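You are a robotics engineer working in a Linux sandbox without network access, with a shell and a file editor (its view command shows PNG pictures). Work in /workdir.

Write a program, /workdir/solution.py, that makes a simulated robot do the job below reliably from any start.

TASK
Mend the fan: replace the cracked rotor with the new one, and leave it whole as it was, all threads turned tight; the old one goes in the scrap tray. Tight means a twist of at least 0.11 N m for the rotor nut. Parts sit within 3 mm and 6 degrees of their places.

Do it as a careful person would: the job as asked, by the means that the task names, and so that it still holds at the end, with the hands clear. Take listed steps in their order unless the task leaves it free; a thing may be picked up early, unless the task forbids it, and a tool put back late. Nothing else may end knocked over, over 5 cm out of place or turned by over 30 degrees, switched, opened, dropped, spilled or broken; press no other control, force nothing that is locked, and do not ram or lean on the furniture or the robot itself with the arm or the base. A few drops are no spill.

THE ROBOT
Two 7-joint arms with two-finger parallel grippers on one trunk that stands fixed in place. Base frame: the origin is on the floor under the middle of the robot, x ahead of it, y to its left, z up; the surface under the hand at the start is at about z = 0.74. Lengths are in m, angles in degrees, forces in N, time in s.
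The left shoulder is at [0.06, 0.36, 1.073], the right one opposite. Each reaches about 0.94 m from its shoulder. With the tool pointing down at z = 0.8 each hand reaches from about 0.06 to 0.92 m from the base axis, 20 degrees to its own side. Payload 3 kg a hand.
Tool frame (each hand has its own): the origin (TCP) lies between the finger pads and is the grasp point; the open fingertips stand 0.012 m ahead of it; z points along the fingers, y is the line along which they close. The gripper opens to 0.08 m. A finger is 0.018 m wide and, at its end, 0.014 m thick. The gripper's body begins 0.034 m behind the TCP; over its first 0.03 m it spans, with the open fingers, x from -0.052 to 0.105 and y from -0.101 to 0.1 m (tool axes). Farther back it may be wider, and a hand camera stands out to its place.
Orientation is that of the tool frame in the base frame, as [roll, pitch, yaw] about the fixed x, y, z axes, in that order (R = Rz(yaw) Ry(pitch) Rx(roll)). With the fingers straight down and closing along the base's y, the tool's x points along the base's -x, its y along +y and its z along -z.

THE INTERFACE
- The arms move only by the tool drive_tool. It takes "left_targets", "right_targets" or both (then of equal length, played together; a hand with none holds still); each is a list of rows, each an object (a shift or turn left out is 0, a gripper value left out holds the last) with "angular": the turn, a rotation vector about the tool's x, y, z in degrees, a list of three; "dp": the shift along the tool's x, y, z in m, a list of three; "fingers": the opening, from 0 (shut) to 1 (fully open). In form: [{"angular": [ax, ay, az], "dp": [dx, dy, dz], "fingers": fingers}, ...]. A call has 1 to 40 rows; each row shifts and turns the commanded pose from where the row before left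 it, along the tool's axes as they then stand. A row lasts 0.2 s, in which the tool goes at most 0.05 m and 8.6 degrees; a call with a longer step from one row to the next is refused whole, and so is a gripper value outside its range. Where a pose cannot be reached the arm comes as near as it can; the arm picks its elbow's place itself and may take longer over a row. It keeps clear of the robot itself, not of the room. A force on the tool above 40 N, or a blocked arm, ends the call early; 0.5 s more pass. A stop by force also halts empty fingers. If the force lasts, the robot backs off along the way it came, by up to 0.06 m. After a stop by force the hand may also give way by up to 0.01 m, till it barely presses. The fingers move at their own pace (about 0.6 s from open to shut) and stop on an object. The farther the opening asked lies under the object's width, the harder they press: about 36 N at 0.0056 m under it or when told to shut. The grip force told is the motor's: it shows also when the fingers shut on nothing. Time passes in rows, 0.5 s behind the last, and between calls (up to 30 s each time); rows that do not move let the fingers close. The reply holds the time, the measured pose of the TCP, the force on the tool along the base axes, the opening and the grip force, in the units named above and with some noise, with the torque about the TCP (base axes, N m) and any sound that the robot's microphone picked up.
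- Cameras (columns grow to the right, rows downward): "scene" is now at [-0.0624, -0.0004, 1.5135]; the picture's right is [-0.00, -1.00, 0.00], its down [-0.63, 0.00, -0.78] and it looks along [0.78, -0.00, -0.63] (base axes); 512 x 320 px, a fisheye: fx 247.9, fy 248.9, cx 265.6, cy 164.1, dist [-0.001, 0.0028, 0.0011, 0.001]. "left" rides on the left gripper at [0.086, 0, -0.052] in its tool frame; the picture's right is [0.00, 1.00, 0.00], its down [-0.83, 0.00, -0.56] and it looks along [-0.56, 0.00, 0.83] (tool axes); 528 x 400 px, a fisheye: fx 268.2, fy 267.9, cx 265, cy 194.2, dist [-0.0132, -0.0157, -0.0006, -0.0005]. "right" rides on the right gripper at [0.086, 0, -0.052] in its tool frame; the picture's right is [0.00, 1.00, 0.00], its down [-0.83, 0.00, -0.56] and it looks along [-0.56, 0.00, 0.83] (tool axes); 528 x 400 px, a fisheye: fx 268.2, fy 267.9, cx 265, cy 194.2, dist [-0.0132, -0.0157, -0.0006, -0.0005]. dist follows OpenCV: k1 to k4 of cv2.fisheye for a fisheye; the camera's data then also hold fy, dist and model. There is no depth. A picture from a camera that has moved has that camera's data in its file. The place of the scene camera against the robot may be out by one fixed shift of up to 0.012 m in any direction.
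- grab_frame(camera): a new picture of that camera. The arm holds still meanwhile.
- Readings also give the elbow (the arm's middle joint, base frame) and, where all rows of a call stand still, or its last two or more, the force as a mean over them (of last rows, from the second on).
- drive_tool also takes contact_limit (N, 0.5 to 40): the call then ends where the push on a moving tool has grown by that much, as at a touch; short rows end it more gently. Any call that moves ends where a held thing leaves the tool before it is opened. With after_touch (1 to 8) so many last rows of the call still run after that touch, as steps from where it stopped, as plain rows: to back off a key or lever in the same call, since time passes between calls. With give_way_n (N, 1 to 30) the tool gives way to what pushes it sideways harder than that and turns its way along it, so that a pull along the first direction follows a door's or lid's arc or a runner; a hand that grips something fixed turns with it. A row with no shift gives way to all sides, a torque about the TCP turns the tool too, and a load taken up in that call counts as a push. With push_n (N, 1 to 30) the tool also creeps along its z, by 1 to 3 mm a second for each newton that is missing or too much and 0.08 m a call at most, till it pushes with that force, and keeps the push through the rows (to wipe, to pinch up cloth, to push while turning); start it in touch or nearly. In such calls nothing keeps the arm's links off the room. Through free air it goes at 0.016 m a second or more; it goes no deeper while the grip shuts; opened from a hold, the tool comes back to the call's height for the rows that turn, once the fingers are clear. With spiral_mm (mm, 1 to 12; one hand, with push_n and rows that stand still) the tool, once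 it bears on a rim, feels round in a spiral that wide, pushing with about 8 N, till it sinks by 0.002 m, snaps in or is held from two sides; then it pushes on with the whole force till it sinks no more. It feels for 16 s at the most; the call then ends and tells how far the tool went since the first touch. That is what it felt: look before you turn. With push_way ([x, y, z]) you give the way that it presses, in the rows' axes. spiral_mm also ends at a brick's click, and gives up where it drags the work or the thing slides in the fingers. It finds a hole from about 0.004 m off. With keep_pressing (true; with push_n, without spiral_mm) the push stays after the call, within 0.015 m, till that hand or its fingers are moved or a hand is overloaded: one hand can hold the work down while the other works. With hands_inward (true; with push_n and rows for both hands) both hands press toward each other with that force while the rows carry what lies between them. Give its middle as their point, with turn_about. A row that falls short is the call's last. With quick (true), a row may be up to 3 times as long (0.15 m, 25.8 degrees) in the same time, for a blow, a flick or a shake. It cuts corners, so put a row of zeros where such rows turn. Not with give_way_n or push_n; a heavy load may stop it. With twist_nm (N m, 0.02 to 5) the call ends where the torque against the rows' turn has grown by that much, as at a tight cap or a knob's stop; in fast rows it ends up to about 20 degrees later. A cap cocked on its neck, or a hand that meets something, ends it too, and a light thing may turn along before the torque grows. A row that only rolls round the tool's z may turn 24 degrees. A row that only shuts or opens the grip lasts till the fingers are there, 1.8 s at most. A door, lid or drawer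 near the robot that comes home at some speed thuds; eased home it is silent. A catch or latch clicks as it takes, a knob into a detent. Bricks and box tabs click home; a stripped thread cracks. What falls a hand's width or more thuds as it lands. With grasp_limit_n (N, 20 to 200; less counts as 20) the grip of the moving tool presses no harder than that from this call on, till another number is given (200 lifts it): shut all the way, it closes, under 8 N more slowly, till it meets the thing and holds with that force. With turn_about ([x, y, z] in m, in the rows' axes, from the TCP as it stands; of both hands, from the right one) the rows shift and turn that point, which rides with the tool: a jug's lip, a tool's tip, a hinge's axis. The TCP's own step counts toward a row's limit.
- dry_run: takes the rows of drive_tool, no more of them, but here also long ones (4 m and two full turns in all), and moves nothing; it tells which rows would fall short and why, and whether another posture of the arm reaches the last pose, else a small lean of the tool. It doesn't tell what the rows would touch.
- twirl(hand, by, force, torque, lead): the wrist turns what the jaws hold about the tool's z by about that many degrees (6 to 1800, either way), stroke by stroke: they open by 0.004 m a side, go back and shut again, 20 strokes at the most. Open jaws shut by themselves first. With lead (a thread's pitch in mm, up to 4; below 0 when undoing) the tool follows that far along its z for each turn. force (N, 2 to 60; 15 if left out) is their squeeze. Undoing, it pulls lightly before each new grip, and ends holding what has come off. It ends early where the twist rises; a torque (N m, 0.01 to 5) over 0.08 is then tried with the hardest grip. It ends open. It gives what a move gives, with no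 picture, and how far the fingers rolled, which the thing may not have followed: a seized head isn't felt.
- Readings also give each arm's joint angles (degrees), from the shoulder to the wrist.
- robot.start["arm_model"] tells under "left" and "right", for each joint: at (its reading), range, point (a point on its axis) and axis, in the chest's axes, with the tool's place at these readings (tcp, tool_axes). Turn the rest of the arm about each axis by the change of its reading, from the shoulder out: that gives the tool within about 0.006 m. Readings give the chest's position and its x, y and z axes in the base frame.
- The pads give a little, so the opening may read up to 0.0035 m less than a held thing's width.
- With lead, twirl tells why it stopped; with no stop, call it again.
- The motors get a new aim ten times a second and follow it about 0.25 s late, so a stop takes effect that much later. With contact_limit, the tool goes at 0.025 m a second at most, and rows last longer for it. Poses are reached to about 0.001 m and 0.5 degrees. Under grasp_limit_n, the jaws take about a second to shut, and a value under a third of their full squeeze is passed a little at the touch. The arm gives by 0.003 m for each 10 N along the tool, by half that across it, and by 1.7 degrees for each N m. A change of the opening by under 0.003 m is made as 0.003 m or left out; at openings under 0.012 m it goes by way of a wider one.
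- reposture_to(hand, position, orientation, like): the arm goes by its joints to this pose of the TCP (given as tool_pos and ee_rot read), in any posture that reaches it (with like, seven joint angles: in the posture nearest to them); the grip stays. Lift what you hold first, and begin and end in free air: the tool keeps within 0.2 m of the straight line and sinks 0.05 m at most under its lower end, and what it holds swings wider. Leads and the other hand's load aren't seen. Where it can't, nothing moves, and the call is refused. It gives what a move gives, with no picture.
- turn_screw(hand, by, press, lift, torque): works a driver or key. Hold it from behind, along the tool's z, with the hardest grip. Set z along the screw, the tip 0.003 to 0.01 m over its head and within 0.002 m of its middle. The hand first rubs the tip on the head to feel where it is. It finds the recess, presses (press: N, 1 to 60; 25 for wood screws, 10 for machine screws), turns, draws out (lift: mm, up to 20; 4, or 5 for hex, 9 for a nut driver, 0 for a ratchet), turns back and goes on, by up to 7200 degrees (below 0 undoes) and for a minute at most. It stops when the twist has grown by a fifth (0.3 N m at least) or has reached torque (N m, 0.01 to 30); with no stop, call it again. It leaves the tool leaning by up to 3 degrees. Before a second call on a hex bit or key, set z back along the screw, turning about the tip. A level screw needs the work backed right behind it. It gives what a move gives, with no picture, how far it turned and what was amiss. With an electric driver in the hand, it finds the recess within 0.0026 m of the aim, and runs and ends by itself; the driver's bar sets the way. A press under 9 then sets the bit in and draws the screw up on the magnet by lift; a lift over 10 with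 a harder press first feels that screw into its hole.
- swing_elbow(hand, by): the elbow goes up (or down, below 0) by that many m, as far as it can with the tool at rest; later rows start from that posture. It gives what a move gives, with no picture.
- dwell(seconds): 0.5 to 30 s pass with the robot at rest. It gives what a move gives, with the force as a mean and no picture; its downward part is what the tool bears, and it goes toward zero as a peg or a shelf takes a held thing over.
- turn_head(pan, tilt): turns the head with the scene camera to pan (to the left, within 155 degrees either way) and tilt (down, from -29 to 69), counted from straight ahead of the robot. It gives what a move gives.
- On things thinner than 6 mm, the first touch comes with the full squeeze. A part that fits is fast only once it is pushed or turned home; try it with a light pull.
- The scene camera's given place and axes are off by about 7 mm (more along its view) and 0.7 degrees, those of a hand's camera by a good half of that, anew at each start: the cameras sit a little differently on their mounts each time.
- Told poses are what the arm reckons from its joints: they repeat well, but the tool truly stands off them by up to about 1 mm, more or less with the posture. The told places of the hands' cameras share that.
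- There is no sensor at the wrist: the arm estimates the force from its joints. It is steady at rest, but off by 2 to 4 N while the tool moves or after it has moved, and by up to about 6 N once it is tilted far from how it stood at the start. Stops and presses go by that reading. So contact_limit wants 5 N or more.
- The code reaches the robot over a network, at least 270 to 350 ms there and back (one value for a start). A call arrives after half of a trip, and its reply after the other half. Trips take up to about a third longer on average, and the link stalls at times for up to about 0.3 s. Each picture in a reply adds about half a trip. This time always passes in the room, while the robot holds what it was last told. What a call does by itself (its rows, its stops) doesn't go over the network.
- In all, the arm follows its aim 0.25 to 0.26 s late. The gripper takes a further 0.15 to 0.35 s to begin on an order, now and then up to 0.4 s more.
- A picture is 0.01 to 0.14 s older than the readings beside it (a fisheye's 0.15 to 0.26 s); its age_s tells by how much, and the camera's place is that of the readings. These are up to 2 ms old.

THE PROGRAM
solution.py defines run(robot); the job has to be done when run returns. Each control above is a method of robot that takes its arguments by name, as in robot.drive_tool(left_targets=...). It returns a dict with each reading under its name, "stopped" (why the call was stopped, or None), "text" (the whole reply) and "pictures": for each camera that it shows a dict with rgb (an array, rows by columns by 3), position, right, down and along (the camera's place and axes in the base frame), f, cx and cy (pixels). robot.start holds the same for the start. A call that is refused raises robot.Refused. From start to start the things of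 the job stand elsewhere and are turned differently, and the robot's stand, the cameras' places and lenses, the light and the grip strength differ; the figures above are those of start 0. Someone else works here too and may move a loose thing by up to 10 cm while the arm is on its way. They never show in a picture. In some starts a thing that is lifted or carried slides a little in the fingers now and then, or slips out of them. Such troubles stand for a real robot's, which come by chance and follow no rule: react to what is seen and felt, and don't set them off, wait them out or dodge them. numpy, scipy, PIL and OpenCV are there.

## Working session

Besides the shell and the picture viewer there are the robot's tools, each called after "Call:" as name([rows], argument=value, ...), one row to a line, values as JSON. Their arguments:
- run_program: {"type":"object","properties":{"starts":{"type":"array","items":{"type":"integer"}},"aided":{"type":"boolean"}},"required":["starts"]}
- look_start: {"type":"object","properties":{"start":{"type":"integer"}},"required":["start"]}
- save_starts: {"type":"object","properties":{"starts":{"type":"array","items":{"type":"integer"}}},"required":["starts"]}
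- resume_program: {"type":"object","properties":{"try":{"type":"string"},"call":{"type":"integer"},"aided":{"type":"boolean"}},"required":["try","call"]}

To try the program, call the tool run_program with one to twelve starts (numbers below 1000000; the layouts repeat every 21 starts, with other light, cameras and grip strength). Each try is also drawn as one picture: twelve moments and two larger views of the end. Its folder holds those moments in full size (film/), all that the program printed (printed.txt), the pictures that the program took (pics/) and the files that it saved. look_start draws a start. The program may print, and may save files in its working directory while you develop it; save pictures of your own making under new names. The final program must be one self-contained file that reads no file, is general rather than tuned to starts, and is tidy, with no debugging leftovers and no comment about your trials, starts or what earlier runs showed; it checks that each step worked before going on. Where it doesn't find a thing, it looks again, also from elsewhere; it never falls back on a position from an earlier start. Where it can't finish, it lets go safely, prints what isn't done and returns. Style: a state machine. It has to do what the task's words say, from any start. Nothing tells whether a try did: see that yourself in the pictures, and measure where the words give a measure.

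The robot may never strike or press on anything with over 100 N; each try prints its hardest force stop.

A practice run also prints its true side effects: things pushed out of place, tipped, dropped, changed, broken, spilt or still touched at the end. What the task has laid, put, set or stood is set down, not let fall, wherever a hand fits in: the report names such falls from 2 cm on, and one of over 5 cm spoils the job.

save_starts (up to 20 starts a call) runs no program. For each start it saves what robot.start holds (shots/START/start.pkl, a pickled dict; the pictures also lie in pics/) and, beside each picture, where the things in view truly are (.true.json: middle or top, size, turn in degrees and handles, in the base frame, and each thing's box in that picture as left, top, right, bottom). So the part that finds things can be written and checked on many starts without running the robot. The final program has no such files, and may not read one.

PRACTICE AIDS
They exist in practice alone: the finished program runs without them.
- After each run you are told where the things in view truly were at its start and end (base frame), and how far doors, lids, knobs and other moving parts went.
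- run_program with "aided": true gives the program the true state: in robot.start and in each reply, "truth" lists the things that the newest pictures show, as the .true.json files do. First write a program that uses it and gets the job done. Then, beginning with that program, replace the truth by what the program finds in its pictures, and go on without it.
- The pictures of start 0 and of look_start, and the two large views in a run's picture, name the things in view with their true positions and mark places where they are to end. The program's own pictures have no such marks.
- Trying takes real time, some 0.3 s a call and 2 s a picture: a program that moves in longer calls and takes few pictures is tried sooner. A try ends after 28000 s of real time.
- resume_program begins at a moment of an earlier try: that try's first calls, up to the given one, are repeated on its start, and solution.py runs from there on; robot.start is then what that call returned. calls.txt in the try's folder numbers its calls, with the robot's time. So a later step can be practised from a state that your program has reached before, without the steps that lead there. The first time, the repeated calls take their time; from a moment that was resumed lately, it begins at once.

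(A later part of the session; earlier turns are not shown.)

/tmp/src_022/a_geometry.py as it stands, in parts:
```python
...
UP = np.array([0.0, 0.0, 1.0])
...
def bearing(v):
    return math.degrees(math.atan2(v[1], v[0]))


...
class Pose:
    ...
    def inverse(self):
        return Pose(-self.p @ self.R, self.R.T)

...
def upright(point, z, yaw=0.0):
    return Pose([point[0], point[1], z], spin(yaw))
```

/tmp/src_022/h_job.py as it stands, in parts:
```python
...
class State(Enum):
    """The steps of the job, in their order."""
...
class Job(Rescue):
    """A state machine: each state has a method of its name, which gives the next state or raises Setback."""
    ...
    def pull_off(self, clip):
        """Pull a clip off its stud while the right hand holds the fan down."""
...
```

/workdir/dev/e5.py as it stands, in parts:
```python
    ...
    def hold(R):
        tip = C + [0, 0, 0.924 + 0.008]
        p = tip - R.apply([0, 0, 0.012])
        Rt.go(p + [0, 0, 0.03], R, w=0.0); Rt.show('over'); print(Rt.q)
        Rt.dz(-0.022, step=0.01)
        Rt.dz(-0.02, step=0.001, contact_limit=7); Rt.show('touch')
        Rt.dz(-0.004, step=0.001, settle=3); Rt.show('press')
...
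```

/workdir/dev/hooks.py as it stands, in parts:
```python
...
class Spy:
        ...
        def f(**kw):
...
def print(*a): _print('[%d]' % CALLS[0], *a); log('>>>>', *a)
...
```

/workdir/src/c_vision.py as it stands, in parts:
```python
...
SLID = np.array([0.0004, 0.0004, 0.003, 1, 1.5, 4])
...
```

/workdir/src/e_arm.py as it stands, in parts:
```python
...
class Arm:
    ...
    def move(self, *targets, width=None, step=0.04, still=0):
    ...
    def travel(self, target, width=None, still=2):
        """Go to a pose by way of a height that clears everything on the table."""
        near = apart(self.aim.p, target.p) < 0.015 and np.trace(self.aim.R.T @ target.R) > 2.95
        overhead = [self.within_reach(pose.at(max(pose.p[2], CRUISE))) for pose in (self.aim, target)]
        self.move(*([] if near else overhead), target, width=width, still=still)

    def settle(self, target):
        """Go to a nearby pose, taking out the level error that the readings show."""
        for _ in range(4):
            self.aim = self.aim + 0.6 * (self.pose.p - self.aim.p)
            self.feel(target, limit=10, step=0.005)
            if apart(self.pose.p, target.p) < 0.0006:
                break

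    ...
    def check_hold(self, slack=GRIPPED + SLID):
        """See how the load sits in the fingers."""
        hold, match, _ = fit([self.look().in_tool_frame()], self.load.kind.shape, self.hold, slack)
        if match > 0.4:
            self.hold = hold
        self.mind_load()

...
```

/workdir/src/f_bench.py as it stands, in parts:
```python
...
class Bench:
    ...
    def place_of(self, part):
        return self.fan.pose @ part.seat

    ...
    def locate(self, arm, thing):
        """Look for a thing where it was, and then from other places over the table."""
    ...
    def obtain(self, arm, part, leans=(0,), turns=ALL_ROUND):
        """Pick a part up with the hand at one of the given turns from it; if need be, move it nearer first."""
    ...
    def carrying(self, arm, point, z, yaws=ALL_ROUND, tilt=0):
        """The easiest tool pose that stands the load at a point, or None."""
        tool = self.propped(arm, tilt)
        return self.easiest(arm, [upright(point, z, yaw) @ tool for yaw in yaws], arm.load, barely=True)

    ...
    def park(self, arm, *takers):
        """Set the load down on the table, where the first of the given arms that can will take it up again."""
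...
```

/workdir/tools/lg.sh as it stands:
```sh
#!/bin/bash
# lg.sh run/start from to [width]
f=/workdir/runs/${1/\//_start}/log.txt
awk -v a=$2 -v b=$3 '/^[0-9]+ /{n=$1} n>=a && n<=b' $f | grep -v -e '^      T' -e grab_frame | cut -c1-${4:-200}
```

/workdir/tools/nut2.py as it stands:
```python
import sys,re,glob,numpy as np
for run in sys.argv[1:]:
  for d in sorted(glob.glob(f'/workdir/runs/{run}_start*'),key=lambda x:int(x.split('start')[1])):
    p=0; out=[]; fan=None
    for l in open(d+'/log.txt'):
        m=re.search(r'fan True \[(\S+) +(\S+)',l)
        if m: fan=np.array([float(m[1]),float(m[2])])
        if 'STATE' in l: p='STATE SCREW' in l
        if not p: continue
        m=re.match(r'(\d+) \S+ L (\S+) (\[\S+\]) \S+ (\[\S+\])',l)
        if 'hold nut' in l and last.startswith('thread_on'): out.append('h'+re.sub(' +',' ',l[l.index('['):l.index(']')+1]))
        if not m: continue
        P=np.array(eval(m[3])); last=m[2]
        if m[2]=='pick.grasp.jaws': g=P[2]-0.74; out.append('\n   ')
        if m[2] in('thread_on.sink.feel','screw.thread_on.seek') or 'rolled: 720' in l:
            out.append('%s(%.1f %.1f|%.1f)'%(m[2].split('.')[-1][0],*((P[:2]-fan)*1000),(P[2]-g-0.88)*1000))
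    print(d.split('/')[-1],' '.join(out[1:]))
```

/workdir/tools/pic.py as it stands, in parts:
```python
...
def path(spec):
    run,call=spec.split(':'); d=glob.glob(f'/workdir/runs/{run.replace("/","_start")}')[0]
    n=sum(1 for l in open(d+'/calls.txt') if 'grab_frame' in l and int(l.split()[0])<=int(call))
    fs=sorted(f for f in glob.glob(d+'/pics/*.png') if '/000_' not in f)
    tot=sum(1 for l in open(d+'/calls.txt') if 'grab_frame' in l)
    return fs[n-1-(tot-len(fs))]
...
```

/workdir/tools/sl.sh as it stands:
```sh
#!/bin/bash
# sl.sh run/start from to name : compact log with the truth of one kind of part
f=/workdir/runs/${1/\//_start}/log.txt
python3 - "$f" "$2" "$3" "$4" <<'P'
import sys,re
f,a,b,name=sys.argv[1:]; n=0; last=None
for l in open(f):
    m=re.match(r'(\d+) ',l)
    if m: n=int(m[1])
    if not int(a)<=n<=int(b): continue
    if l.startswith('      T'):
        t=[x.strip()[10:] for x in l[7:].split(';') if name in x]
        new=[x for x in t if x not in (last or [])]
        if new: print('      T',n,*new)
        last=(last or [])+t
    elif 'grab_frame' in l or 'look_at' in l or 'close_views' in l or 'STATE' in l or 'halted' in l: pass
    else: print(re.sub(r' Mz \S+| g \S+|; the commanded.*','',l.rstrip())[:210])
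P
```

```bash
cd /workdir && tools/sl.sh 022/3 281 289 clip | cut -c1-150; tools/sl.sh 022/6 290 300 clip | cut -c1-150;  tools/sl.sh 022/7 421 434 clip | cut -c1-150; sed -n '358,361p' runs/022_start3/calls.txt | cut -c1-400
```

```text
      T 281 [0.754,0.009,0.934] -104.0 0
      hold clip [ 0.  -0.3 19.5] d [-0.  -0.2 -0.2] [-0.1  0.1 -0. ] [0.7539 0.0088 0.9251] yaw -45.1 tilt 0.2 q 0.79
282 917.8 L thread_on.settle.feel [0.7541,0.0099,0.9164] [179.8,0.1,135.2] [0.6,0.3,3.9] o 0.015
283 920.0 L thread_on.sink.feel [0.7541,0.0099,0.9102] [179.8,0.1,135.2] [0.5,0.7,5.5] o 0.015 TOUCH
284 921.0 L sink.move.move [0.7543,0.0107,0.9104] [179.8,0.1,135.2] [0.4,0.7,5.5] o 0.015
285 923.6 L thread_on.sink.feel [0.7541,0.0107,0.9018] [179.8,0.1,135.2] [0.2,-1.0,3.4] o 0.015 TOUCH
286 925.1 L clip.release.jaws [0.7541,0.0107,0.9017] [179.8,0.1,135.2] [0.4,-1.4,2.5] o 0.0259
287 926.4 L release.move.move [0.7538,0.0109,0.9316] [179.9,0.1,135.2] [0.1,-0.7,0.5] o 0.0259
288 928.4 L travel.move.move [0.7538,0.0096,0.9203] [179.9,0.1,135.2] [-0.3,-0.6,1.8] o 0.0
289 930.9 L press_home.bear_down.feel [0.7537,0.0093,0.9121] [179.9,0.1,135.1] [0.1,-0.5,1.8] o 0.0 TOUCH
290 963.2 L thread_on.settle.feel [0.8089,0.0128,0.9197] [179.9,-11.9,-41.3] [-0.6,2.1,0.9] o 0.0148
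291 964.2 L thread_on.settle.feel [0.8082,0.0136,0.9195] [179.9,-11.9,-41.3] [0.5,2.1,0.6] o 0.0148
292 966.5 L thread_on.sink.feel [0.8088,0.0139,0.9107] [180.0,-11.9,-41.3] [0.0,1.2,0.5] o 0.0148 TOUCH
293 967.5 L sink.move.move [0.809,0.0143,0.9115] [179.9,-11.9,-41.3] [-1.8,0.5,0.8] o 0.0148
294 969.9 L thread_on.sink.feel [0.809,0.0138,0.9033] [179.9,-11.9,-41.3] [-1.9,0.0,1.9] o 0.0148 TOUCH
295 971.4 L clip.release.jaws [0.8089,0.0138,0.9032] [179.9,-11.9,-41.3] [-2.1,0.0,1.4] o 0.0258
296 972.5 L release.move.move [0.8093,0.0139,0.934] [179.9,-11.9,-41.3] [-1.8,0.2,-2.6] o 0.0258
297 974.6 L travel.move.move [0.8117,0.0106,0.9219] [179.9,-11.9,-41.3] [-1.3,-0.8,-0.5] o 0.0
298 976.9 L press_home.bear_down.feel [0.812,0.0104,0.914] [179.9,-11.9,-41.3] [-1.4,-1.1,1.6] o 0.0 TOUCH
299 978.3 L bear_down.move.move [0.8123,0.0103,0.9139] [180.0,-12.0,-41.3] [-2.7,-0.5,6.8] o 0.0
300 979.7 L bear_down.move.move [0.8122,0.0105,0.9137] [-179.9,-12.2,-41.3] [-2.6,-0.8,12.2] o 0.0
      T 421 [0.758,0.117,0.934] -86.0 0
      hold clip [-1.   0.2 20.9] d [0.  0.  1.4] [ 0.  -0.1  0. ] [0.7584 0.1155 0.9237] yaw -56.2 tilt 0.1 q 0.48
422 1382.4 L thread_on.settle.feel [0.7579,0.1166,0.9191] [-179.8,-0.2,138.0] [0.9,-0.2,0.7] o 0.0148
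423 1384.8 L thread_on.sink.feel [0.7583,0.1155,0.9101] [-179.8,0.0,137.9] [1.0,0.9,0.7] o 0.0148 TOUCH
424 1385.8 L sink.move.move [0.7573,0.1149,0.9103] [-179.8,0.0,137.9] [1.5,1.1,0.7] o 0.0148
425 1387.3 L thread_on.sink.feel [0.758,0.1144,0.9091] [-179.8,0.0,137.9] [1.2,2.1,0.5] o 0.0148 TOUCH
426 1388.4 L sink.move.move [0.7581,0.1144,0.9094] [-179.8,0.0,137.9] [1.2,2.1,0.6] o 0.0148
427 1390.4 L thread_on.sink.feel [0.758,0.1138,0.9018] [-179.8,0.0,137.9] [1.6,1.0,1.3] o 0.0148 TOUCH
428 1391.8 L clip.release.jaws [0.758,0.1138,0.9018] [-179.8,0.0,137.9] [1.0,1.0,0.8] o 0.0258
429 1393.1 L release.move.move [0.758,0.1135,0.9321] [-179.8,0.0,137.9] [2.1,1.4,0.3] o 0.0258
430 1395.1 L travel.move.move [0.7588,0.1164,0.9211] [-179.8,0.0,137.9] [1.5,1.8,1.2] o 0.0
431 1397.3 L press_home.bear_down.feel [0.7589,0.1162,0.9127] [-179.8,0.0,137.9] [2.0,1.8,3.0] o 0.0 TOUCH
432 1398.7 L bear_down.move.move [0.7591,0.1162,0.9125] [-179.8,0.1,137.9] [0.4,2.5,9.2] o 0.0
433 1400.1 L bear_down.move.move [0.7591,0.1163,0.9123] [-179.9,0.3,137.9] [0.6,2.2,15.6] o 0.0
434 1401.5 L bear_down.move.move [0.7589,0.1162,0.911] [-179.9,0.4,137.9] [-1.7,1.8,19.2] o 0.0 heard: snap
358 1051.2 s drive_tool
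359 1052.2 s drive_tool
360 1053.6 s drive_tool
361 1055.7 s drive_tool
```

```bash
cd /workdir && cat tools/build.sh; d=$(ls -d runs/019_start* | head -8); for x in $d; do n=$(grep -c "hold clip" $x/log.txt); echo $x $n; done; grep -n "def thread_on" -A22 $(ls -d runs/019_start* | head -1)/solution.py; grep -n "def sink" -A14 $(ls -d runs/019_start* | head -1)/solution.py
```

```text
#!/bin/bash
# build.sh [dev [STOP [snapfile]]]
cd /workdir; cat src/[a-z]_*.py > solution.py
if [ "$1" = dev ]; then
  echo "STOP = '$2'" >> solution.py; echo "SNAP = '$( [ -n "$3" ] && cat $3 )'" >> solution.py; cat dev/hooks.py >> solution.py
  [ -n "$EXTRA" ] && cat $EXTRA >> solution.py
fi
python3 -c "import solution" && wc -l solution.py
runs/019_start10 3
runs/019_start11 0
runs/019_start12 0
runs/019_start13 6
runs/019_start15 6
runs/019_start2 3
runs/019_start3 3
runs/019_start4 0
978:    def thread_on(self, part, top, yaws, short=0.0):
979-        """Lower the held part over the shaft or studs, to `short` above its seat."""
980-        arm = self.left
981-        home = self.line_up(part, top, yaws) + short
982-        if arm.sink(home, beyond=0.005) > 0.003:
983-            arm.seek(8)
984-        if arm.pose.p[2] > home + 0.003:
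985-            arm.move(arm.aim + UP * 0.04, step=0.005)
986-            raise Setback(f'the {part.name} did not go down to its seat')
987-
988-
989-# ---------------------------------------------------------------- the job
990-
991-class State(Enum):
992-    """The steps of the job, in their order."""
993-    SURVEY = 'find the fan, the new rotor and the scrap tray'
994-    FETCH = 'bring the new rotor within reach'
995-    UNCLIP = 'pull the clips off'
996-    OPEN = 'lift the guard off'
997-    UNSCREW = 'take the nut off'
998-    REMOVE = 'take the cracked rotor off'
999-    MOUNT = 'put the new rotor on'
1000-    SCREW = 'turn the nut on tight'
664:    def sink(self, z, beyond=0.0, step=0.002):
665-        """Go down to height z, or up to `beyond` lower, yielding to side pushes; gives how far above z it ends."""
666-        for _ in range(5):
667-            before = self.pose.p[2]
668-            if not self.feel(self.aim.at(z - beyond), step=step):
669-                break
670-            if self.pose.p[2] < z + 0.002 or self.pose.p[2] > before - 0.0007:
671-                break
672-            self.move(self.aim + 1.5 * (self.pose.p - self.aim.p) * [1, 1, 0])
673-        return self.pose.p[2] - z
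674-
675-    def seek(self, force):
676-        """Feel round in a spiral till the load slips on, and push it down with a force."""
677-        self.play([{}] * 10, push_n=force, spiral_mm=4)
678-        self.aim = self.pose
```

```bash
cd /workdir && cat > dev/exp_clip.py <<'E'


def fetch(s): return State.UNCLIP
def unclip(s):
    arm, clip = s.left, s.clips[-1]
    s.pull_off(clip)
    s.park(arm)
    s.locate(arm, s.fan)
    place = s.place_of(clip).p
    yaws = [bearing(place - s.fan.pose.p) + turn for turn in (0, -9, 9)]
    s.obtain(arm, clip)
    turn = clip.pose.yaw - bearing(-arm.pose.R[:, 0])
    tool = s.carrying(arm, place, place[2], [y + turn for y in yaws])
    place = upright(place, place[2], (tool @ arm.hold).yaw)
    arm.travel(tool + UP * 0.044)
    arm.check_hold(SLID)
    tool = place @ arm.hold.inverse()
    for off in [(0, 0), (0.7, 0), (0, 0.7), (-0.7, 0), (0, -0.7), (1.4, 0), (0, 1.4), (-1.4, 0), (0, -1.4), (0, 0)]:
        t = tool + np.array([*off, 0]) / 1000
        arm.settle(t + UP * 0.017)
        arm.move(t + UP * 0.012, step=0.002)
        idle = arm.force; out = []
        for z in np.arange(11, 2, -1):
            arm.move(t + UP * z / 1000, step=0.001)
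            d = (arm.pose.p - tool.p) * 1000; f = arm.force - idle
            out.append('%.1f:%.0f' % (d[2], f[2]) + ('(%.1f %.1f)' % (d[0], d[1]) if z == 11 else ''))
            if f[2] > 9: break
        print(off, *out, '(%.1f %.1f)' % (d[0], d[1]), f[:2].round(1))
        arm.move(t + UP * 0.019, step=0.004)
    arm.check_hold(SLID)
    raise KeyboardInterrupt
Job.fetch, Job.unclip = fetch, unclip
E
EXTRA=dev/exp_clip.py tools/build.sh dev
```

```text
1625 solution.py
```

Call:
run_program(starts=[3,2,0], aided=true)

```text
start 3: the program ran to its end; ended at 223 s after 143 calls; force stops 0; side effects: fn clip0 is still touched; picture: runs/023_start3/film.png
truly, at the start (base frame, m): new rotor middle [0.755, -0.103, 0.754], turned 121.0 degrees; front fan guard middle [0.699, 0.1, 0.901], turned -90.0 degrees; rotor nut middle [0.71, 0.1, 0.891], turned -90.0 degrees; guard clip middle [0.611, 0.1, 0.89], turned -90.0 degrees; guard clip middle [0.76, 0.014, 0.89], turned -90.0 degrees; guard clip middle [0.76, 0.186, 0.89], turned -90.0 degrees; cracked rotor middle [0.71, 0.093, 0.866], turned -90.0 degrees; scrap tray top [0.805, -0.3, 0.744], turned -90.0 degrees; little desk fan middle [0.699, 0.1, 0.816], turned -90.0 degrees
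truly, at the end (base frame, m): new rotor middle [0.755, -0.103, 0.754], turned 121.0 degrees; front fan guard middle [0.698, 0.099, 0.901], turned -89.0 degrees; rotor nut middle [0.71, 0.1, 0.891], turned -89.0 degrees; guard clip middle [0.611, 0.096, 0.908], turned 176.0 degrees; guard clip middle [0.76, 0.015, 0.89], turned -89.0 degrees; cracked rotor middle [0.71, 0.092, 0.866], turned -89.0 degrees; scrap tray top [0.805, -0.3, 0.744], turned -90.0 degrees; little desk fan middle [0.699, 0.1, 0.816], turned -89.0 degrees; fan leaflet middle [1.002, 0.144, 0.873], turned -100.0 degrees; scrap tray middle [0.805, -0.3, 0.752], turned -90.0 degrees
[58] (0, 0) 10.9:1(-0.5 0.1) 10.9:3 10.9:5 10.9:7 10.9:9 10.9:11 (-0.5 -0.0) [-3.3  1.4]
[66] (0.7, 0) 11.0:1(0.2 -0.1) 10.9:3 10.9:6 10.9:8 10.9:10 (0.2 -0.2) [-2.3  1.4]
[77] (0, 0.7) 11.2:0(0.4 0.9) 10.1:0 9.4:2 9.4:3 9.4:5 9.3:7 9.3:9 (0.2 1.1) [-2.4  1.8]
[87] (-0.7, 0) 11.3:0(-1.0 -0.3) 10.8:1 10.8:4 10.8:6 10.8:8 10.8:10 (-0.9 -0.3) [-2.4  0.7]
[96] (0, -0.7) 10.8:0(0.3 -1.1) 10.7:2 10.7:5 10.7:6 10.7:9 10.7:11 (0.4 -1.2) [-2.7  2.7]
[104] (1.4, 0) 10.9:0(1.4 0.1) 10.7:3 10.7:6 10.7:8 10.7:10 (1.6 -0.0) [-1.5  0.3]
[115] (0, 1.4) 11.3:1(0.2 1.3) 10.0:0 9.3:0 9.2:2 9.0:4 9.0:6 8.9:8 8.9:11 (0.4 1.5) [1.  3.5]
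[123] (-1.4, 0) 11.1:1(-1.2 0.2) 10.9:3 10.9:6 10.9:8 10.9:10 (-1.1 0.1) [-1.8  1.3]
[132] (0, -1.4) 11.3:0(0.2 -1.4) 10.5:2 10.5:3 10.5:5 10.5:7 10.5:9 (0.3 -1.4) [-2.7  1.4]
[141] (0, 0) 11.0:-0(0.2 -0.0) 10.1:2 10.1:4 10.0:6 10.0:7 10.0:9 (0.0 0.1) [-1.7  1. ]

start 2: the program ran to its end; ended at 247 s after 167 calls; force stops 0; side effects: fn clip0 is still touched; picture: runs/023_start2/film.png
truly, at the start (base frame, m): new rotor middle [0.755, -0.098, 0.754], turned 177.0 degrees; front fan guard middle [0.699, 0.1, 0.901], turned -90.0 degrees; rotor nut middle [0.71, 0.1, 0.891], turned -90.0 degrees; guard clip middle [0.611, 0.1, 0.89], turned -90.0 degrees; guard clip middle [0.76, 0.014, 0.89], turned -90.0 degrees; guard clip middle [0.76, 0.186, 0.89], turned -90.0 degrees; cracked rotor middle [0.71, 0.093, 0.866], turned -90.0 degrees; scrap tray top [0.805, -0.3, 0.744], turned -90.0 degrees; little desk fan middle [0.699, 0.1, 0.816], turned -90.0 degrees
truly, at the end (base frame, m): new rotor middle [0.755, -0.098, 0.754], turned 177.0 degrees; front fan guard middle [0.696, 0.101, 0.901], turned -92.0 degrees; rotor nut middle [0.708, 0.099, 0.891], turned -92.0 degrees; guard clip middle [0.609, 0.102, 0.908], turned 174.0 degrees; guard clip middle [0.755, 0.012, 0.89], turned -92.0 degrees; cracked rotor middle [0.708, 0.093, 0.866], turned -92.0 degrees; scrap tray top [0.805, -0.3, 0.744], turned -90.0 degrees; little desk fan middle [0.698, 0.1, 0.816], turned -92.0 degrees; scrap tray middle [0.805, -0.3, 0.752], turned -90.0 degrees
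[57] (0, 0) 10.7:-0(-0.2 -0.1) 10.4:1 10.3:2 9.9:4 9.7:6 9.7:7 5.8:2 5.0:2 3.0:0 (0.4 -0.4) [ 1.1 -0.3]
[70] (0.7, 0) 11.1:-0(1.4 -0.0) 9.9:0 9.4:1 8.0:0 6.9:0 5.8:0 4.7:0 3.8:0 2.8:1 (0.7 -0.1) [0.1 2.6]
[83] (0, 0.7) 10.9:-0(-0.3 0.5) 9.9:0 9.0:2 8.9:3 6.6:-1 5.9:-2 4.8:-2 3.9:-2 2.8:-3 (0.2 0.2) [-1.  -0.2]
[95] (-0.7, 0) 10.6:0(-0.7 0.1) 9.5:1 9.2:4 9.2:6 9.2:8 9.1:8 5.5:2 4.1:2 3.2:2 (-0.3 -0.1) [ 2.7 -0.6]
[107] (0, -0.7) 10.6:0(0.4 -0.6) 9.8:0 9.3:2 7.8:0 6.4:-0 5.5:-1 4.6:-1 3.6:-2 2.4:-2 (-0.0 -0.6) [-0.7  0.6]
[121] (1.4, 0) 11.5:-0(2.0 -0.4) 10.6:-0 10.5:1 10.5:3 10.5:5 10.5:7 10.5:9 10.2:10 (2.5 -0.2) [-2.4  1.8]
[134] (0, 1.4) 10.9:0(-0.3 1.2) 10.0:0 9.7:1 8.9:2 8.8:3 8.7:5 8.7:7 3.6:-1 3.1:1 (0.2 1.1) [ 1.8 -3.9]
[145] (-1.4, 0) 11.2:0(-1.1 0.1) 10.2:0 9.7:2 9.7:2 9.7:4 9.3:6 8.9:8 8.8:11 (-0.6 0.5) [0.8 3.8]
[154] (0, -1.4) 11.0:0(0.3 -1.4) 10.7:2 10.7:3 10.7:5 10.7:7 10.7:9 (0.4 -1.5) [-3.2  1.1]
[165] (0, 0) 11.3:-0(0.4 -0.0) 10.1:-0 9.4:0 9.4:2 9.4:4 9.4:6 9.4:8 9.3:10 (0.2 0.1) [-3.1  1.8]

start 0: the program ran to its end; ended at 250 s after 161 calls; force stops 0; side effects: fn clip0 is still touched; picture: runs/023_start0/film.png
truly, at the start (base frame, m): new rotor middle [0.751, -0.03, 0.754], turned 89.0 degrees; front fan guard middle [0.699, 0.15, 0.901], turned -90.0 degrees; rotor nut middle [0.71, 0.15, 0.891], turned -90.0 degrees; guard clip middle [0.611, 0.15, 0.89], turned -90.0 degrees; guard clip middle [0.76, 0.064, 0.89], turned -90.0 degrees; guard clip middle [0.76, 0.236, 0.89], turned -90.0 degrees; cracked rotor middle [0.71, 0.143, 0.866], turned -90.0 degrees; scrap tray top [0.805, -0.25, 0.744], turned -90.0 degrees; scrap tray middle [0.805, -0.25, 0.752], turned -90.0 degrees; little desk fan middle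 [0.699, 0.15, 0.816], turned -90.0 degrees
truly, at the end (base frame, m): new rotor middle [0.751, -0.03, 0.754], turned 89.0 degrees; front fan guard middle [0.696, 0.15, 0.901], turned -92.0 degrees; rotor nut middle [0.708, 0.149, 0.891], turned -92.0 degrees; guard clip middle [0.609, 0.151, 0.908], turned 176.0 degrees; guard clip middle [0.755, 0.062, 0.89], turned -92.0 degrees; cracked rotor middle [0.708, 0.142, 0.866], turned -91.0 degrees; scrap tray top [0.805, -0.25, 0.744], turned -90.0 degrees; little desk fan middle [0.698, 0.15, 0.816], turned -92.0 degrees
[58] (0, 0) 11.4:3(0.4 0.1) 11.1:4 11.1:5 11.1:7 10.8:8 10.0:8 5.9:2 4.3:2 4.3:2 (1.2 -0.5) [ 3.2 -2. ]
[73] (0.7, 0) 10.8:-1(0.9 0.5) 10.0:-1 9.5:1 9.5:2 7.2:-1 6.1:1 5.0:0 4.0:1 3.0:-0 (1.1 -0.2) [ 0.9 -0.4]
[85] (0, 0.7) 11.4:0(0.1 0.8) 10.1:-1 9.7:0 9.4:4 9.4:5 9.4:7 9.3:9 4.4:2 4.0:1 (0.6 0.8) [ 5.  -2.8]
[97] (-0.7, 0) 10.6:1(-0.4 -0.3) 9.7:0 9.6:2 9.3:4 7.0:0 6.0:1 5.7:1 3.6:-1 3.3:1 (0.3 0.4) [3.5 1.2]
[110] (0, -0.7) 11.2:1(-0.0 -0.5) 10.1:-1 9.7:1 7.7:-1 7.5:-2 5.4:-1 5.4:-1 3.4:-1 3.4:-1 (0.6 -0.0) [1.3 1.2]
[118] (1.4, 0) 11.8:2(2.2 0.3) 11.6:5 11.6:7 11.6:9 11.6:11 (2.1 0.2) [-2.8  1.6]
[131] (0, 1.4) 10.9:1(0.5 1.4) 10.5:2 9.6:3 9.6:5 7.0:2 6.4:3 4.7:1 4.1:1 3.5:1 (-0.1 1.0) [-1.2 -3.2]
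[140] (-1.4, 0) 11.0:2(-0.8 -0.2) 10.1:2 10.0:4 9.6:4 9.6:8 9.5:9 (-0.8 0.4) [-4.9  3.2]
[149] (0, -1.4) 11.6:0(0.4 -1.7) 11.6:3 11.6:5 11.6:7 11.6:9 (0.4 -1.8) [-2.6  2.3]
[159] (0, 0) 11.5:-0(-0.0 -0.5) 10.6:1 10.6:2 10.6:5 10.6:7 10.5:9 10.5:11 (0.1 -0.3) [-3.9  2.5]
```

```bash
cd /workdir; python3 tools/ins.py 022 | grep -v clip\  | cut -c1-200; python3 tools/ins.py 021 020 | grep -v clip\  | cut -c1-200; python3 tools/nut2.py 022 | cut -c1-200 | head -20; grep -n "def seek" -A10 /tmp/src_021/e_arm.py; grep -h "seek" runs/02[01]_start*/log.txt | sed 's/.* g [0-9.]* //' | sed 's/[0-9.]\+/N/g' | cut -c1-150 | sort | uniq -c; for s in 0 2 3; do tail -4 runs/023_start$s/log.txt | grep -o "clip \[0.6[^;]*\|hold.*"; done
```

```text
022/10:260 nut lean 0 yaw 164 f(-0.1 0.3|10.4)
022/11:246 new rotor lean 0 yaw -178 f(-0.0 -0.3|36.7)
022/12:241 nut lean 0 yaw 165 f(-0.2 0.3|11.2)
022/12:247 nut lean 0 yaw 164 f(-0.2 0.3|11.2) f(1.8 -0.4|12.3)
022/12:254 nut lean 0 yaw 164 f(2.1 -1.2|12.2) f(0.7 0.8|11.4)
022/12:263 nut lean 0 yaw 164 f(0.7 0.6|11.4) f(-0.6 0.8|9.0)
{'new rotor': 10, 'nut': 12, 'guard': 7, 'clip': 70}
021/102:240 guard lean 0 yaw 116 f(0.9 0.0|12.4) f(1.5 -0.1|12.9) s(1.3 0.1|-2.3)
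021/104:264 nut lean 0 yaw 166 f(0.8 -0.1|12.0) f(2.4 0.0|12.1) s(-1.7 1.2|9.1)
021/107:180 new rotor lean 0 yaw 165 f(0.5 -0.3|36.6) f(0.6 -0.4|36.2) s(-0.3 -0.6|-0.5)
021/108:200 nut lean 0 yaw 163 f(-0.3 0.0|12.4) f(-1.2 0.9|11.6) f(-1.6 1.4|11.1) f(-1.6 1.4|11.2) s(-1.8 1.3|11.1)
021/108:236 nut lean 0 yaw 163 f(1.3 1.0|13.1) s(-1.6 1.2|12.8)
021/108:274 nut lean 0 yaw 162 f(1.2 0.3|11.2) f(2.7 0.1|11.3) s(-0.5 0.4|11.0)
021/108:310 nut lean 0 yaw 163 f(1.6 -0.0|12.0) s(1.8 -3.1|11.8)
021/108:348 nut lean 0 yaw 165 f(0.9 0.6|11.1) f(2.6 1.5|11.2) s(2.4 -2.4|10.9)
021/108:384 nut lean 0 yaw 165 f(1.0 -0.0|12.5) s(-0.9 -0.4|12.6)
021/108:422 nut lean 0 yaw 164 f(1.3 0.4|11.8) f(3.5 1.2|11.6) s(2.7 -1.9|11.5)
021/108:460 nut lean 0 yaw 167 f(1.4 -0.2|11.6) f(3.6 -0.4|11.1) s(3.8 -3.7|11.3)
020/5:162 new rotor lean 0 yaw 125 f(0.1 0.4|25.1) f(0.2 1.0|0.5)
020/22:187 nut lean -1 yaw 164 f(-0.3 -0.1|9.4) f(-1.2 -0.2|8.9)
020/29:193 nut lean -1 yaw 165 f(-1.0 -0.0|9.3) f(-1.1 0.1|9.4)
020/32:198 nut lean -1 yaw 164 f(-0.1 -0.3|10.8) f(-0.6 -0.5|9.7) f(-0.7 -0.5|9.7)
{'new rotor': 24, 'nut': 31, 'guard': 23, 'clip': 70}
022_start0 
022_start1 
022_start2 f(0.8 -1.4|8.0) t(0.3 -1.4|5.4)
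022_start3 f(1.0 0.7|7.8) t(0.1 0.7|6.2)
022_start5 
022_start6 f(-1.3 1.3|7.9) t(0.4 0.4|6.4)
022_start7 f(0.5 -1.2|7.9) t(0.6 -1.4|4.9)
022_start8 f(0.3 -0.1|7.6) t(1.0 -0.4|3.8)
022_start9 
022_start10 f(0.8 -0.1|9.9) f(0.1 0.1|7.7) t(0.7 -0.4|6.8)
022_start11 f(-0.4 0.2|8.5) t(-0.8 0.6|6.0)
022_start12 f(0.5 0.4|10.0) f(0.5 0.4|10.0) h[ 0.6 -0.4 13.8] f(2.6 -0.1|11.0) f(2.9 -0.9|10.9) h[ 0.5 -0.5 14.1] f(1.4 1.2|10.4) f(1.4 1.0|10.4) h[ 0.5 -0.6 14. ] f(0.1 1.2|7.9) t(-1.2 1.2|4.6)
112:    def seek(self):
113-        """Feel round in a spiral till the load slips on."""
114-        self.play([{}] * 10, push_n=8, spiral_mm=3)
115-        self.aim = self.pose
116-        self.mind_load()
117-
118-    def bear_down(self, target, force, stride):
119-        """Touch down at about a pose, and press straight down till the force is reached or something snaps home."""
120-        idle, self.snapped = self.force, False
121-        if not self.feel(target + UP * -0.012, limit=7):
122-            raise Setback(f'the {self.side} hand met nothing to press on')
      2 the left tool went since the first touch: [-N, -N, -N]
      1 the left tool went since the first touch: [-N, -N, -N] | hardest press of base, trunk or arm so far: N N | stopped in row N (left hand): it sank and b
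      6 the left tool went since the first touch: [-N, -N, -N] | stopped in row N (left hand): it sank and bears again, or is held from two sides; the command
      3 the left tool went since the first touch: [-N, -N, N]
      2 the left tool went since the first touch: [-N, N, -N]
      2 the left tool went since the first touch: [-N, N, -N] | hardest press of base, trunk or arm so far: N N | stopped in row N (left hand): it sank and be
     25 the left tool went since the first touch: [-N, N, -N] | stopped in row N (left hand): it sank and bears again, or is held from two sides; the commande
      3 the left tool went since the first touch: [-N, N, N]
      1 the left tool went since the first touch: [N, -N, -N]
      1 the left tool went since the first touch: [N, -N, -N] | stopped in row N (left hand): it sank and bears again, or is held from two sides; the commande
      1 the left tool went since the first touch: [N, -N, N]
      4 the left tool went since the first touch: [N, N, -N] | stopped in row N (left hand): it sank and bears again, or is held from two sides; the commanded
clip [0.609,0.151,0.908] 176.0 6
hold clip [ 0.2  0.1 18.6] d [-0.  -0.1 -0.1] [-0.1  0.1 -0. ] [0.6107 0.151  0.9001] yaw -171.2 tilt 0.3 q 0.68
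clip [0.609,0.102,0.909] 174.0 1
hold clip [ 0.5  0.1 18.7] d [ 0.  -0.  -0.3] [-0. -0.  0.] [0.6105 0.102  0.9002] yaw -96.2 tilt 0.5 q 0.41
clip [0.611,0.096,0.908] 176.0 0
hold clip [ 0.2 -0.3 20.1] d [0. 0. 0.] [0. 0. 0.] [0.6109 0.0968 0.8993] yaw -170.4 tilt 0.3 q 0.29
```

```bash
cd /workdir && for x in 1:400 1:448 1:692 5:284 5:382 5:408 5:516 5:613 7:307; do s=${x%:*}; c=${x#*:}; echo "== $x"; tools/lg.sh 022/$s $((c-2)) $c 330 | grep -v '>>>>' | sed 's/ Mz .* g [0-9.]*//; s/(the readings.*//' | cut -c1-260; done; grep -n "search" runs/022_start[157]/log.txt | grep -v travel | cut -c1-170
```

```text
== 1:400
399 1288.9 L travel.move.move [0.7235,0.1564,0.89] [180.0,0.3,146.4] [0.3,-1.1,1.2] stopped in row 23 (left hand): the force on the tool passed its limit at 58 N 
400 1290.6 R move.move.halted [0.5047,-0.4228,1.0308] [179.9,0.3,-178.9] [-0.3,-1.3,1.5] 
== 1:448
447 1433.5 L travel.move.move [0.7519,0.1483,0.8926] [179.8,0.4,-17.7] [0.5,-0.9,-1.0] stopped in row 16 (left hand): the force on the tool passed its limit at 40 N 
448 1435.2 R move.move.halted [0.5047,-0.4228,1.0308] [179.9,0.3,-178.9] [-2.3,-0.1,1.0] 
== 1:692
691 2172.8 L travel.move.move [0.7225,0.1284,0.9028] [179.9,0.0,53.6] [-0.8,-1.1,1.4] stopped in row 18 (left hand): the force on the tool passed its limit at 54 N 
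692 2174.5 R move.move.halted [0.5078,-0.4237,1.0212] [179.8,0.3,-178.1] [-1.3,-2.1,3.0] 
== 5:284
283 863.7 R travel.move.move [0.6175,-0.5087,1.016] [-177.9,-3.8,-109.5] [0.2,2.4,-0.1] stopped in row 13 (right hand): the force on the tool passed its limit at 48 N 
284 865.3 R move.move.halted [0.6174,-0.5079,1.0168] [-178.0,-3.3,-108.9] [1.2,3.2,0.0] 
== 5:382
381 1150.3 R travel.move.move [0.613,-0.5108,1.0204] [-178.1,-1.9,-116.8] [0.5,0.6,0.1] stopped in row 12 (right hand): the force on the tool passed its limit at 42 N 
382 1151.9 R move.move.halted [0.6129,-0.5103,1.0207] [-178.0,-1.6,-116.5] [0.0,1.9,0.1] 
== 5:408
407 1227.2 L travel.move.move [0.6633,0.5804,0.7854] [-179.8,-0.2,18.4] [-0.6,0.2,-1.3] stopped in row 22 (left hand): the force on the tool passed its limit at 69 N 
408 1228.9 R move.move.halted [0.4996,-0.4215,1.0403] [-180.0,-0.1,-179.8] [1.2,-0.2,-0.9] 
== 5:516
515 1568.6 L travel.move.move [0.6998,0.2542,0.8898] [179.6,-0.3,-113.8] [0.9,0.1,-1.4] stopped in row 40 (left hand): the force on the tool passed its limit at 40 N 
516 1570.2 R move.move.halted [0.4996,-0.4215,1.0403] [-180.0,-0.1,-179.8] [0.5,0.3,0.3] 
== 5:613
612 1852.1 R travel.move.move [0.6154,-0.5101,1.0172] [-176.9,-4.0,-110.3] [0.7,0.7,1.0] stopped in row 13 (right hand): the force on the tool passed its limit at 47 N 
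613 1853.7 R move.move.halted [0.6156,-0.5094,1.0177] [-177.1,-3.6,-110.0] [-0.3,2.8,1.6] 
== 7:307
306 1001.1 R travel.move.move [0.6157,-0.5108,1.0135] [-177.8,-2.4,-117.2] [-0.5,4.0,-0.6] stopped in row 12 (right hand): the force on the tool passed its limit at 40 N 
307 1002.7 R move.move.halted [0.6156,-0.5104,1.0137] [-178.0,-2.2,-117.0] [-1.1,7.2,0.1] 
runs/022_start1/log.txt:489:      search nut [ 1.0778 -0.1687  0.901 ] yaw 153.4 tilt 117.2 [-0.6004  0.6564 -0.4568] q 0.73
runs/022_start5/log.txt:637:      search nut [0.6249 0.6916 0.7741] yaw -104.2 tilt 70.1 [0.4696 0.8143 0.3412] q 0.56
runs/022_start7/log.txt:276:      search cracked rotor [0.7184 0.1584 0.8812] yaw 22.5 tilt 11.1 [ 0.0545 -0.1839  0.9814] q 0.78
runs/022_start7/log.txt:479:      search cracked rotor [ 0.6024 -0.17    0.7395] yaw 15.4 tilt 0.3 [ 0.0005 -0.005   1.    ] q 0.92
```

```bash
cd /workdir; cat > /tmp/c.py <<'E'
import cv2,numpy as np,sys,glob
sys.path.insert(0,'/workdir/tools'); from pic import path
ims=[cv2.resize(cv2.imread(f),(528,330)) for f in ('/workdir/runs/022_start5/pics/000_scene.png','/workdir/runs/022_start7/pics/000_scene.png','/workdir/runs/022_start1/pics/000_scene.png')]
b=[cv2.imread(path(s)) for s in ('022/5:197','022/1:156','022/1:160')]
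cv2.imwrite('/workdir/view/a.png',np.vstack([np.hstack(ims),np.hstack(b)]))
E
python3 /tmp/c.py; tools/lg.sh 022/5 278 283 150; tools/lg.sh 022/1 395 399 150; tools/lg.sh 022/5 403 407 150; tools/lg.sh 022/7 167 190 130; grep -h "rotor nut\|otor nut" runs/022_start1/log.txt | tail -1 | cut -c1-400
```

```text
278 854.4 R travel.move.move [0.6225,-0.4741,1.0188] [-179.6,-0.4,91.4] [1.0,0.4,-1.0] Mz 0.11 o 0.0799 g 0.0 
279 855.4 R travel.move.move [0.6224,-0.4741,1.0189] [-179.6,-0.4,91.5] [1.0,0.4,-0.8] Mz 0.12 o 0.0799 g 0.0 
281 859.9 R travel.move.move [0.598,-0.4972,1.0687] [179.7,-0.3,176.5] [1.6,-0.1,-0.7] Mz 0.07 o 0.0799 g 0.0 
283 863.7 R travel.move.move [0.6175,-0.5087,1.016] [-177.9,-3.8,-109.5] [0.2,2.4,-0.1] Mz 0.15 o 0.0799 g 0.0 stopped in row 13 (right hand): the for
395 1271.6 L travel.move.move [0.8077,0.3445,1.0258] [-180.0,0.0,-2.2] [-0.8,0.4,-0.7] Mz 0.0 o 0.0799 g 0.1 
397 1283.1 L travel.move.move [0.7343,0.1325,0.8897] [179.5,0.2,-98.9] [-0.5,-0.1,10.8] Mz 0.0 o 0.0799 g 0.1 
399 1288.9 L travel.move.move [0.7235,0.1564,0.89] [180.0,0.3,146.4] [0.3,-1.1,1.2] Mz -0.09 o 0.0799 g 0.1 stopped in row 23 (left hand): the force o
403 1215.5 L travel.move.move [0.635,0.5762,0.7836] [179.0,0.3,-176.4] [-1.5,-0.4,9.7] Mz 0.19 o 0.0799 g 0.3 
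405 1221.6 L travel.move.move [0.6479,0.5906,0.7797] [-179.8,-0.1,93.3] [-0.2,-0.8,-1.7] Mz 0.11 o 0.0796 g 0.0 
407 1227.2 L travel.move.move [0.6633,0.5804,0.7854] [-179.8,-0.2,18.4] [-0.6,0.2,-1.3] Mz 0.16 o 0.0796 g 0.0 stopped in row 22 (left hand): the forc
167 551.5 R travel.move.halted [0.7204,0.1584,0.9796] [-179.8,-22.4,22.8] [-1.7,2.0,-2.2] Mz 0.01 o 0.0 g 27.2 
>>>> While trying to take the cracked rotor off: the cracked rotor slipped out of the fingers.
168 557.9 R travel.move.move [0.5025,-0.4204,1.0391] [179.8,-0.1,180.0] [0.0,2.0,0.0] Mz 0.02 o 0.0 g 27.0 
169 561.3 L travel.move.move [0.7066,0.1374,1.0201] [-179.9,-0.2,-121.9] [-0.7,1.0,-0.4] Mz -0.12 o 0.0794 g 0.0 
171 565.6 L travel.move.move [0.6969,0.1703,1.0697] [-180.0,0.1,153.0] [-1.3,0.3,0.0] Mz -0.11 o 0.0794 g 0.0 
173 570.1 L travel.move.move [0.7288,0.1824,1.0095] [-179.9,0.0,68.2] [-0.2,-0.1,1.1] Mz -0.1 o 0.0794 g 0.0 
175 574.3 L travel.move.move [0.7434,0.1517,1.039] [-179.7,-0.2,-16.9] [-0.1,1.2,-0.2] Mz -0.18 o 0.0794 g 0.1 
177 587.2 L travel.move.move [0.7114,0.1465,0.9592] [-180.0,0.2,-122.0] [0.0,0.4,0.3] Mz 0.02 o 0.0794 g 0.0 
179 591.7 L travel.move.move [0.706,0.167,0.9596] [179.9,0.1,148.2] [0.4,0.8,-0.3] Mz -0.16 o 0.0794 g 0.0 
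181 596.1 L travel.move.move [0.7271,0.1722,0.9594] [-179.9,-0.2,58.1] [-0.2,-0.4,-0.7] Mz 0.0 o 0.0794 g 0.0 
183 600.2 L travel.move.move [0.7333,0.1547,0.9591] [-179.7,-0.1,-16.8] [-0.1,-0.3,-0.6] Mz 0.07 o 0.0794 g 0.0 
      search cracked rotor [0.7184 0.1584 0.8812] yaw 22.5 tilt 11.1 [ 0.0545 -0.1839  0.9814] q 0.78
185 610.9 L travel.move.move [0.7191,0.149,0.942] [170.2,-5.5,166.9] [-0.2,1.8,-0.3] Mz 0.01 o 0.0486 g 0.0 
186 615.3 L recover.stand_up.feel [0.7205,0.1546,0.908] [170.2,-5.5,166.9] [-0.6,0.1,2.4] Mz -0.05 o 0.0486 g 0.0 
187 617.2 L stand_up.grasp.jaws [0.7205,0.1545,0.9083] [170.2,-5.4,166.9] [-0.7,0.1,2.3] Mz -0.06 o 0.0372 g 36.5 
188 620.6 L recover.stand_up.feel [0.7204,0.1538,0.9581] [170.2,-5.4,166.9] [0.3,0.6,-0.1] Mz -0.15 o 0.0372 g 36.1 
189 622.2 L stand_up.move.move [0.7204,0.1533,1.0088] [170.2,-5.4,166.9] [-0.9,1.0,0.3] Mz -0.15 o 0.0372 g 36.1 
      hold cracked rotor [ 0.1  1.2 27.2] d [-0.3  1.2 -0.3] [-0.9  0.1  2.1] [0.7192 0.1595 0.9824] yaw 20.3 tilt 11.9 q 0.81
      T new rotor [0.649,-0.091,0.754] 0.0 0; fan guard [0.718,0.559,0.763] -16.0 0; rotor nut [0.746,0.156,0.856] 30.0 90; uard clip [0.72,0.409,0.749] 107.0 0; uard clip [0.72,0.349,0.749] 136.0 0; uard clip [0.661,0.35,0.749] 102.0 0; ked rotor [0.76,0.093,0.866] -79.0 0; crap tray [0.855,-0.3,0.752] -90.0 0
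```

View /workdir/view/a.png

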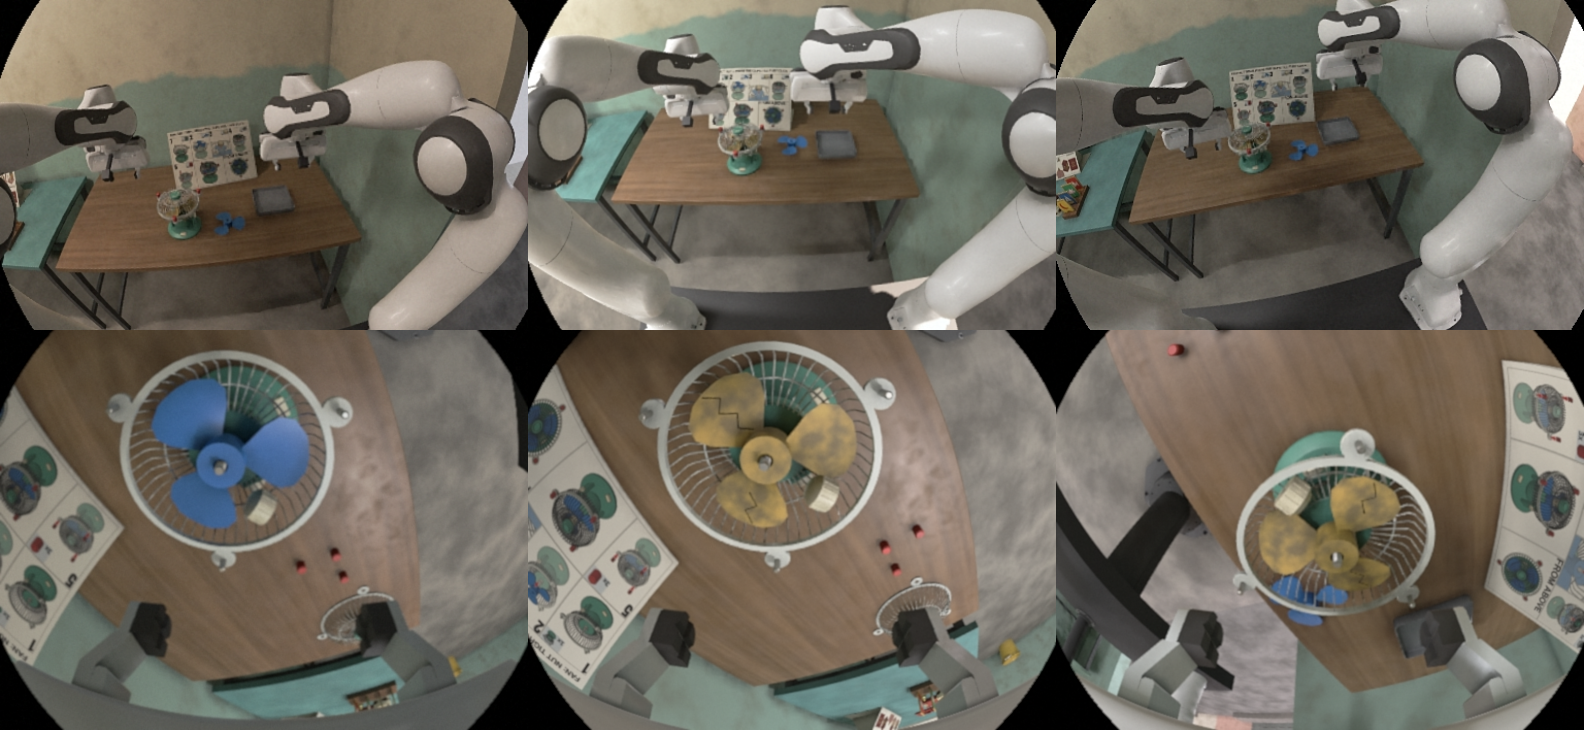

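```bash
cd /workdir && cat tools/snap.py; diff <(cat src/[a-z]_*.py) runs/022_start1/solution.py | head -5; grep -n "fan True\|spot guard" runs/022_start1/log.txt | tail -4; ls runs/022_start1/snap* runs/022_start5/snap*; tools/lg.sh 022/1 310 329 150 | tail -8; grep -h "^      T" runs/022_start5/log.txt | grep -o "fan guard[^;]*" | uniq | tail -3; grep -h "^      T" runs/022_start1/log.txt | grep -o "desk fan[^;]*" | uniq | tail -5
```

```text
import sys,json,glob,time; sys.path.insert(0,'/workdir')
import solution
from solution import *
import builtins; print=builtins.print
class Fake:
    start=pickle.load(open('/workdir/shots/0/start.pkl','rb')); Refused=Exception
def load(f):
    job=Job(Fake())
    c,name,d,job.bare=pickle.loads(zlib.decompress(base64.b64decode(open(glob.glob('/workdir/runs/'+f)[0]).read())))
    for o,e in zip(job.things+[job.left,job.right],d):
        for k,v in e.items(): setattr(o,k,dec(v,job))
    return job
1516a1517,1612
> STOP = ''
> SNAP = ''
> 
> 
192:      fan True [0.759  0.1011 0.74  ] yaw 1.2 tilt 0.0 q 0.84
199:      fan True [0.7585 0.1013 0.74  ] yaw 1.2 tilt 0.0 q 0.80
208:      fan True [0.7589 0.1013 0.74  ] yaw 1.1 tilt 0.0 q 0.83
217:      fan True [0.7589 0.1012 0.74  ] yaw 1.3 tilt 0.0 q 0.84
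runs/022_start1/snap_000_SURVEY.txt
runs/022_start1/snap_017_FETCH.txt
runs/022_start1/snap_045_UNCLIP.txt
runs/022_start1/snap_109_OPEN.txt
runs/022_start1/snap_125_UNSCREW.txt
runs/022_start5/snap_000_SURVEY.txt
runs/022_start5/snap_013_FETCH.txt
runs/022_start5/snap_015_UNCLIP.txt
runs/022_start5/snap_078_OPEN.txt
runs/022_start5/snap_093_UNSCREW.txt
runs/022_start5/snap_125_REMOVE.txt
runs/022_start5/snap_156_MOUNT.txt
runs/022_start5/snap_179_SCREW.txt
318 1048.4 R travel.move.move [0.7893,-0.1708,1.0036] [-179.9,0.0,-68.2] [-1.1,-2.6,1.3] Mz 0.08 o 0.0799 g 0.1 
320 1052.9 R travel.move.move [0.7947,-0.143,1.0334] [179.8,-0.2,16.9] [-1.0,-0.7,0.5] Mz 0.0 o 0.0799 g 0.0 
322 1062.9 R travel.move.move [0.8015,-0.1964,0.9942] [-179.8,0.2,154.5] [-0.4,-1.3,2.2] Mz 0.17 o 0.0799 g 0.1 
324 1066.3 R travel.move.move [0.8054,-0.2102,0.9944] [-179.9,0.1,-160.2] [-1.6,-0.8,0.9] Mz -0.04 o 0.0799 g 0.1 
326 1069.8 R travel.move.move [0.8072,-0.2226,0.9942] [-179.9,-0.1,-115.5] [-1.3,0.6,1.9] Mz 0.05 o 0.0799 g 0.1 
328 1073.0 R travel.move.move [0.8058,-0.2272,0.9947] [-179.9,-0.1,-78.1] [0.3,-0.6,1.6] Mz 0.04 o 0.0799 g 0.1 
      search nut [ 1.0778 -0.1687  0.901 ] yaw 153.4 tilt 117.2 [-0.6004  0.6564 -0.4568] q 0.73
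>>>> While trying to take the nut off: the fingers cannot get at the nut.
fan guard [0.659,0.66,0.763] -15.0 0
fan guard [0.658,0.661,0.763] -15.0 0
fan guard [0.657,0.662,0.763] -15.0 0
desk fan [0.749,0.1,0.816] -90.0 0
desk fan [0.75,0.1,0.816] -90.0 0
desk fan [0.75,0.1,0.816] -89.0 0
desk fan [0.749,0.1,0.816] -89.0 0
```

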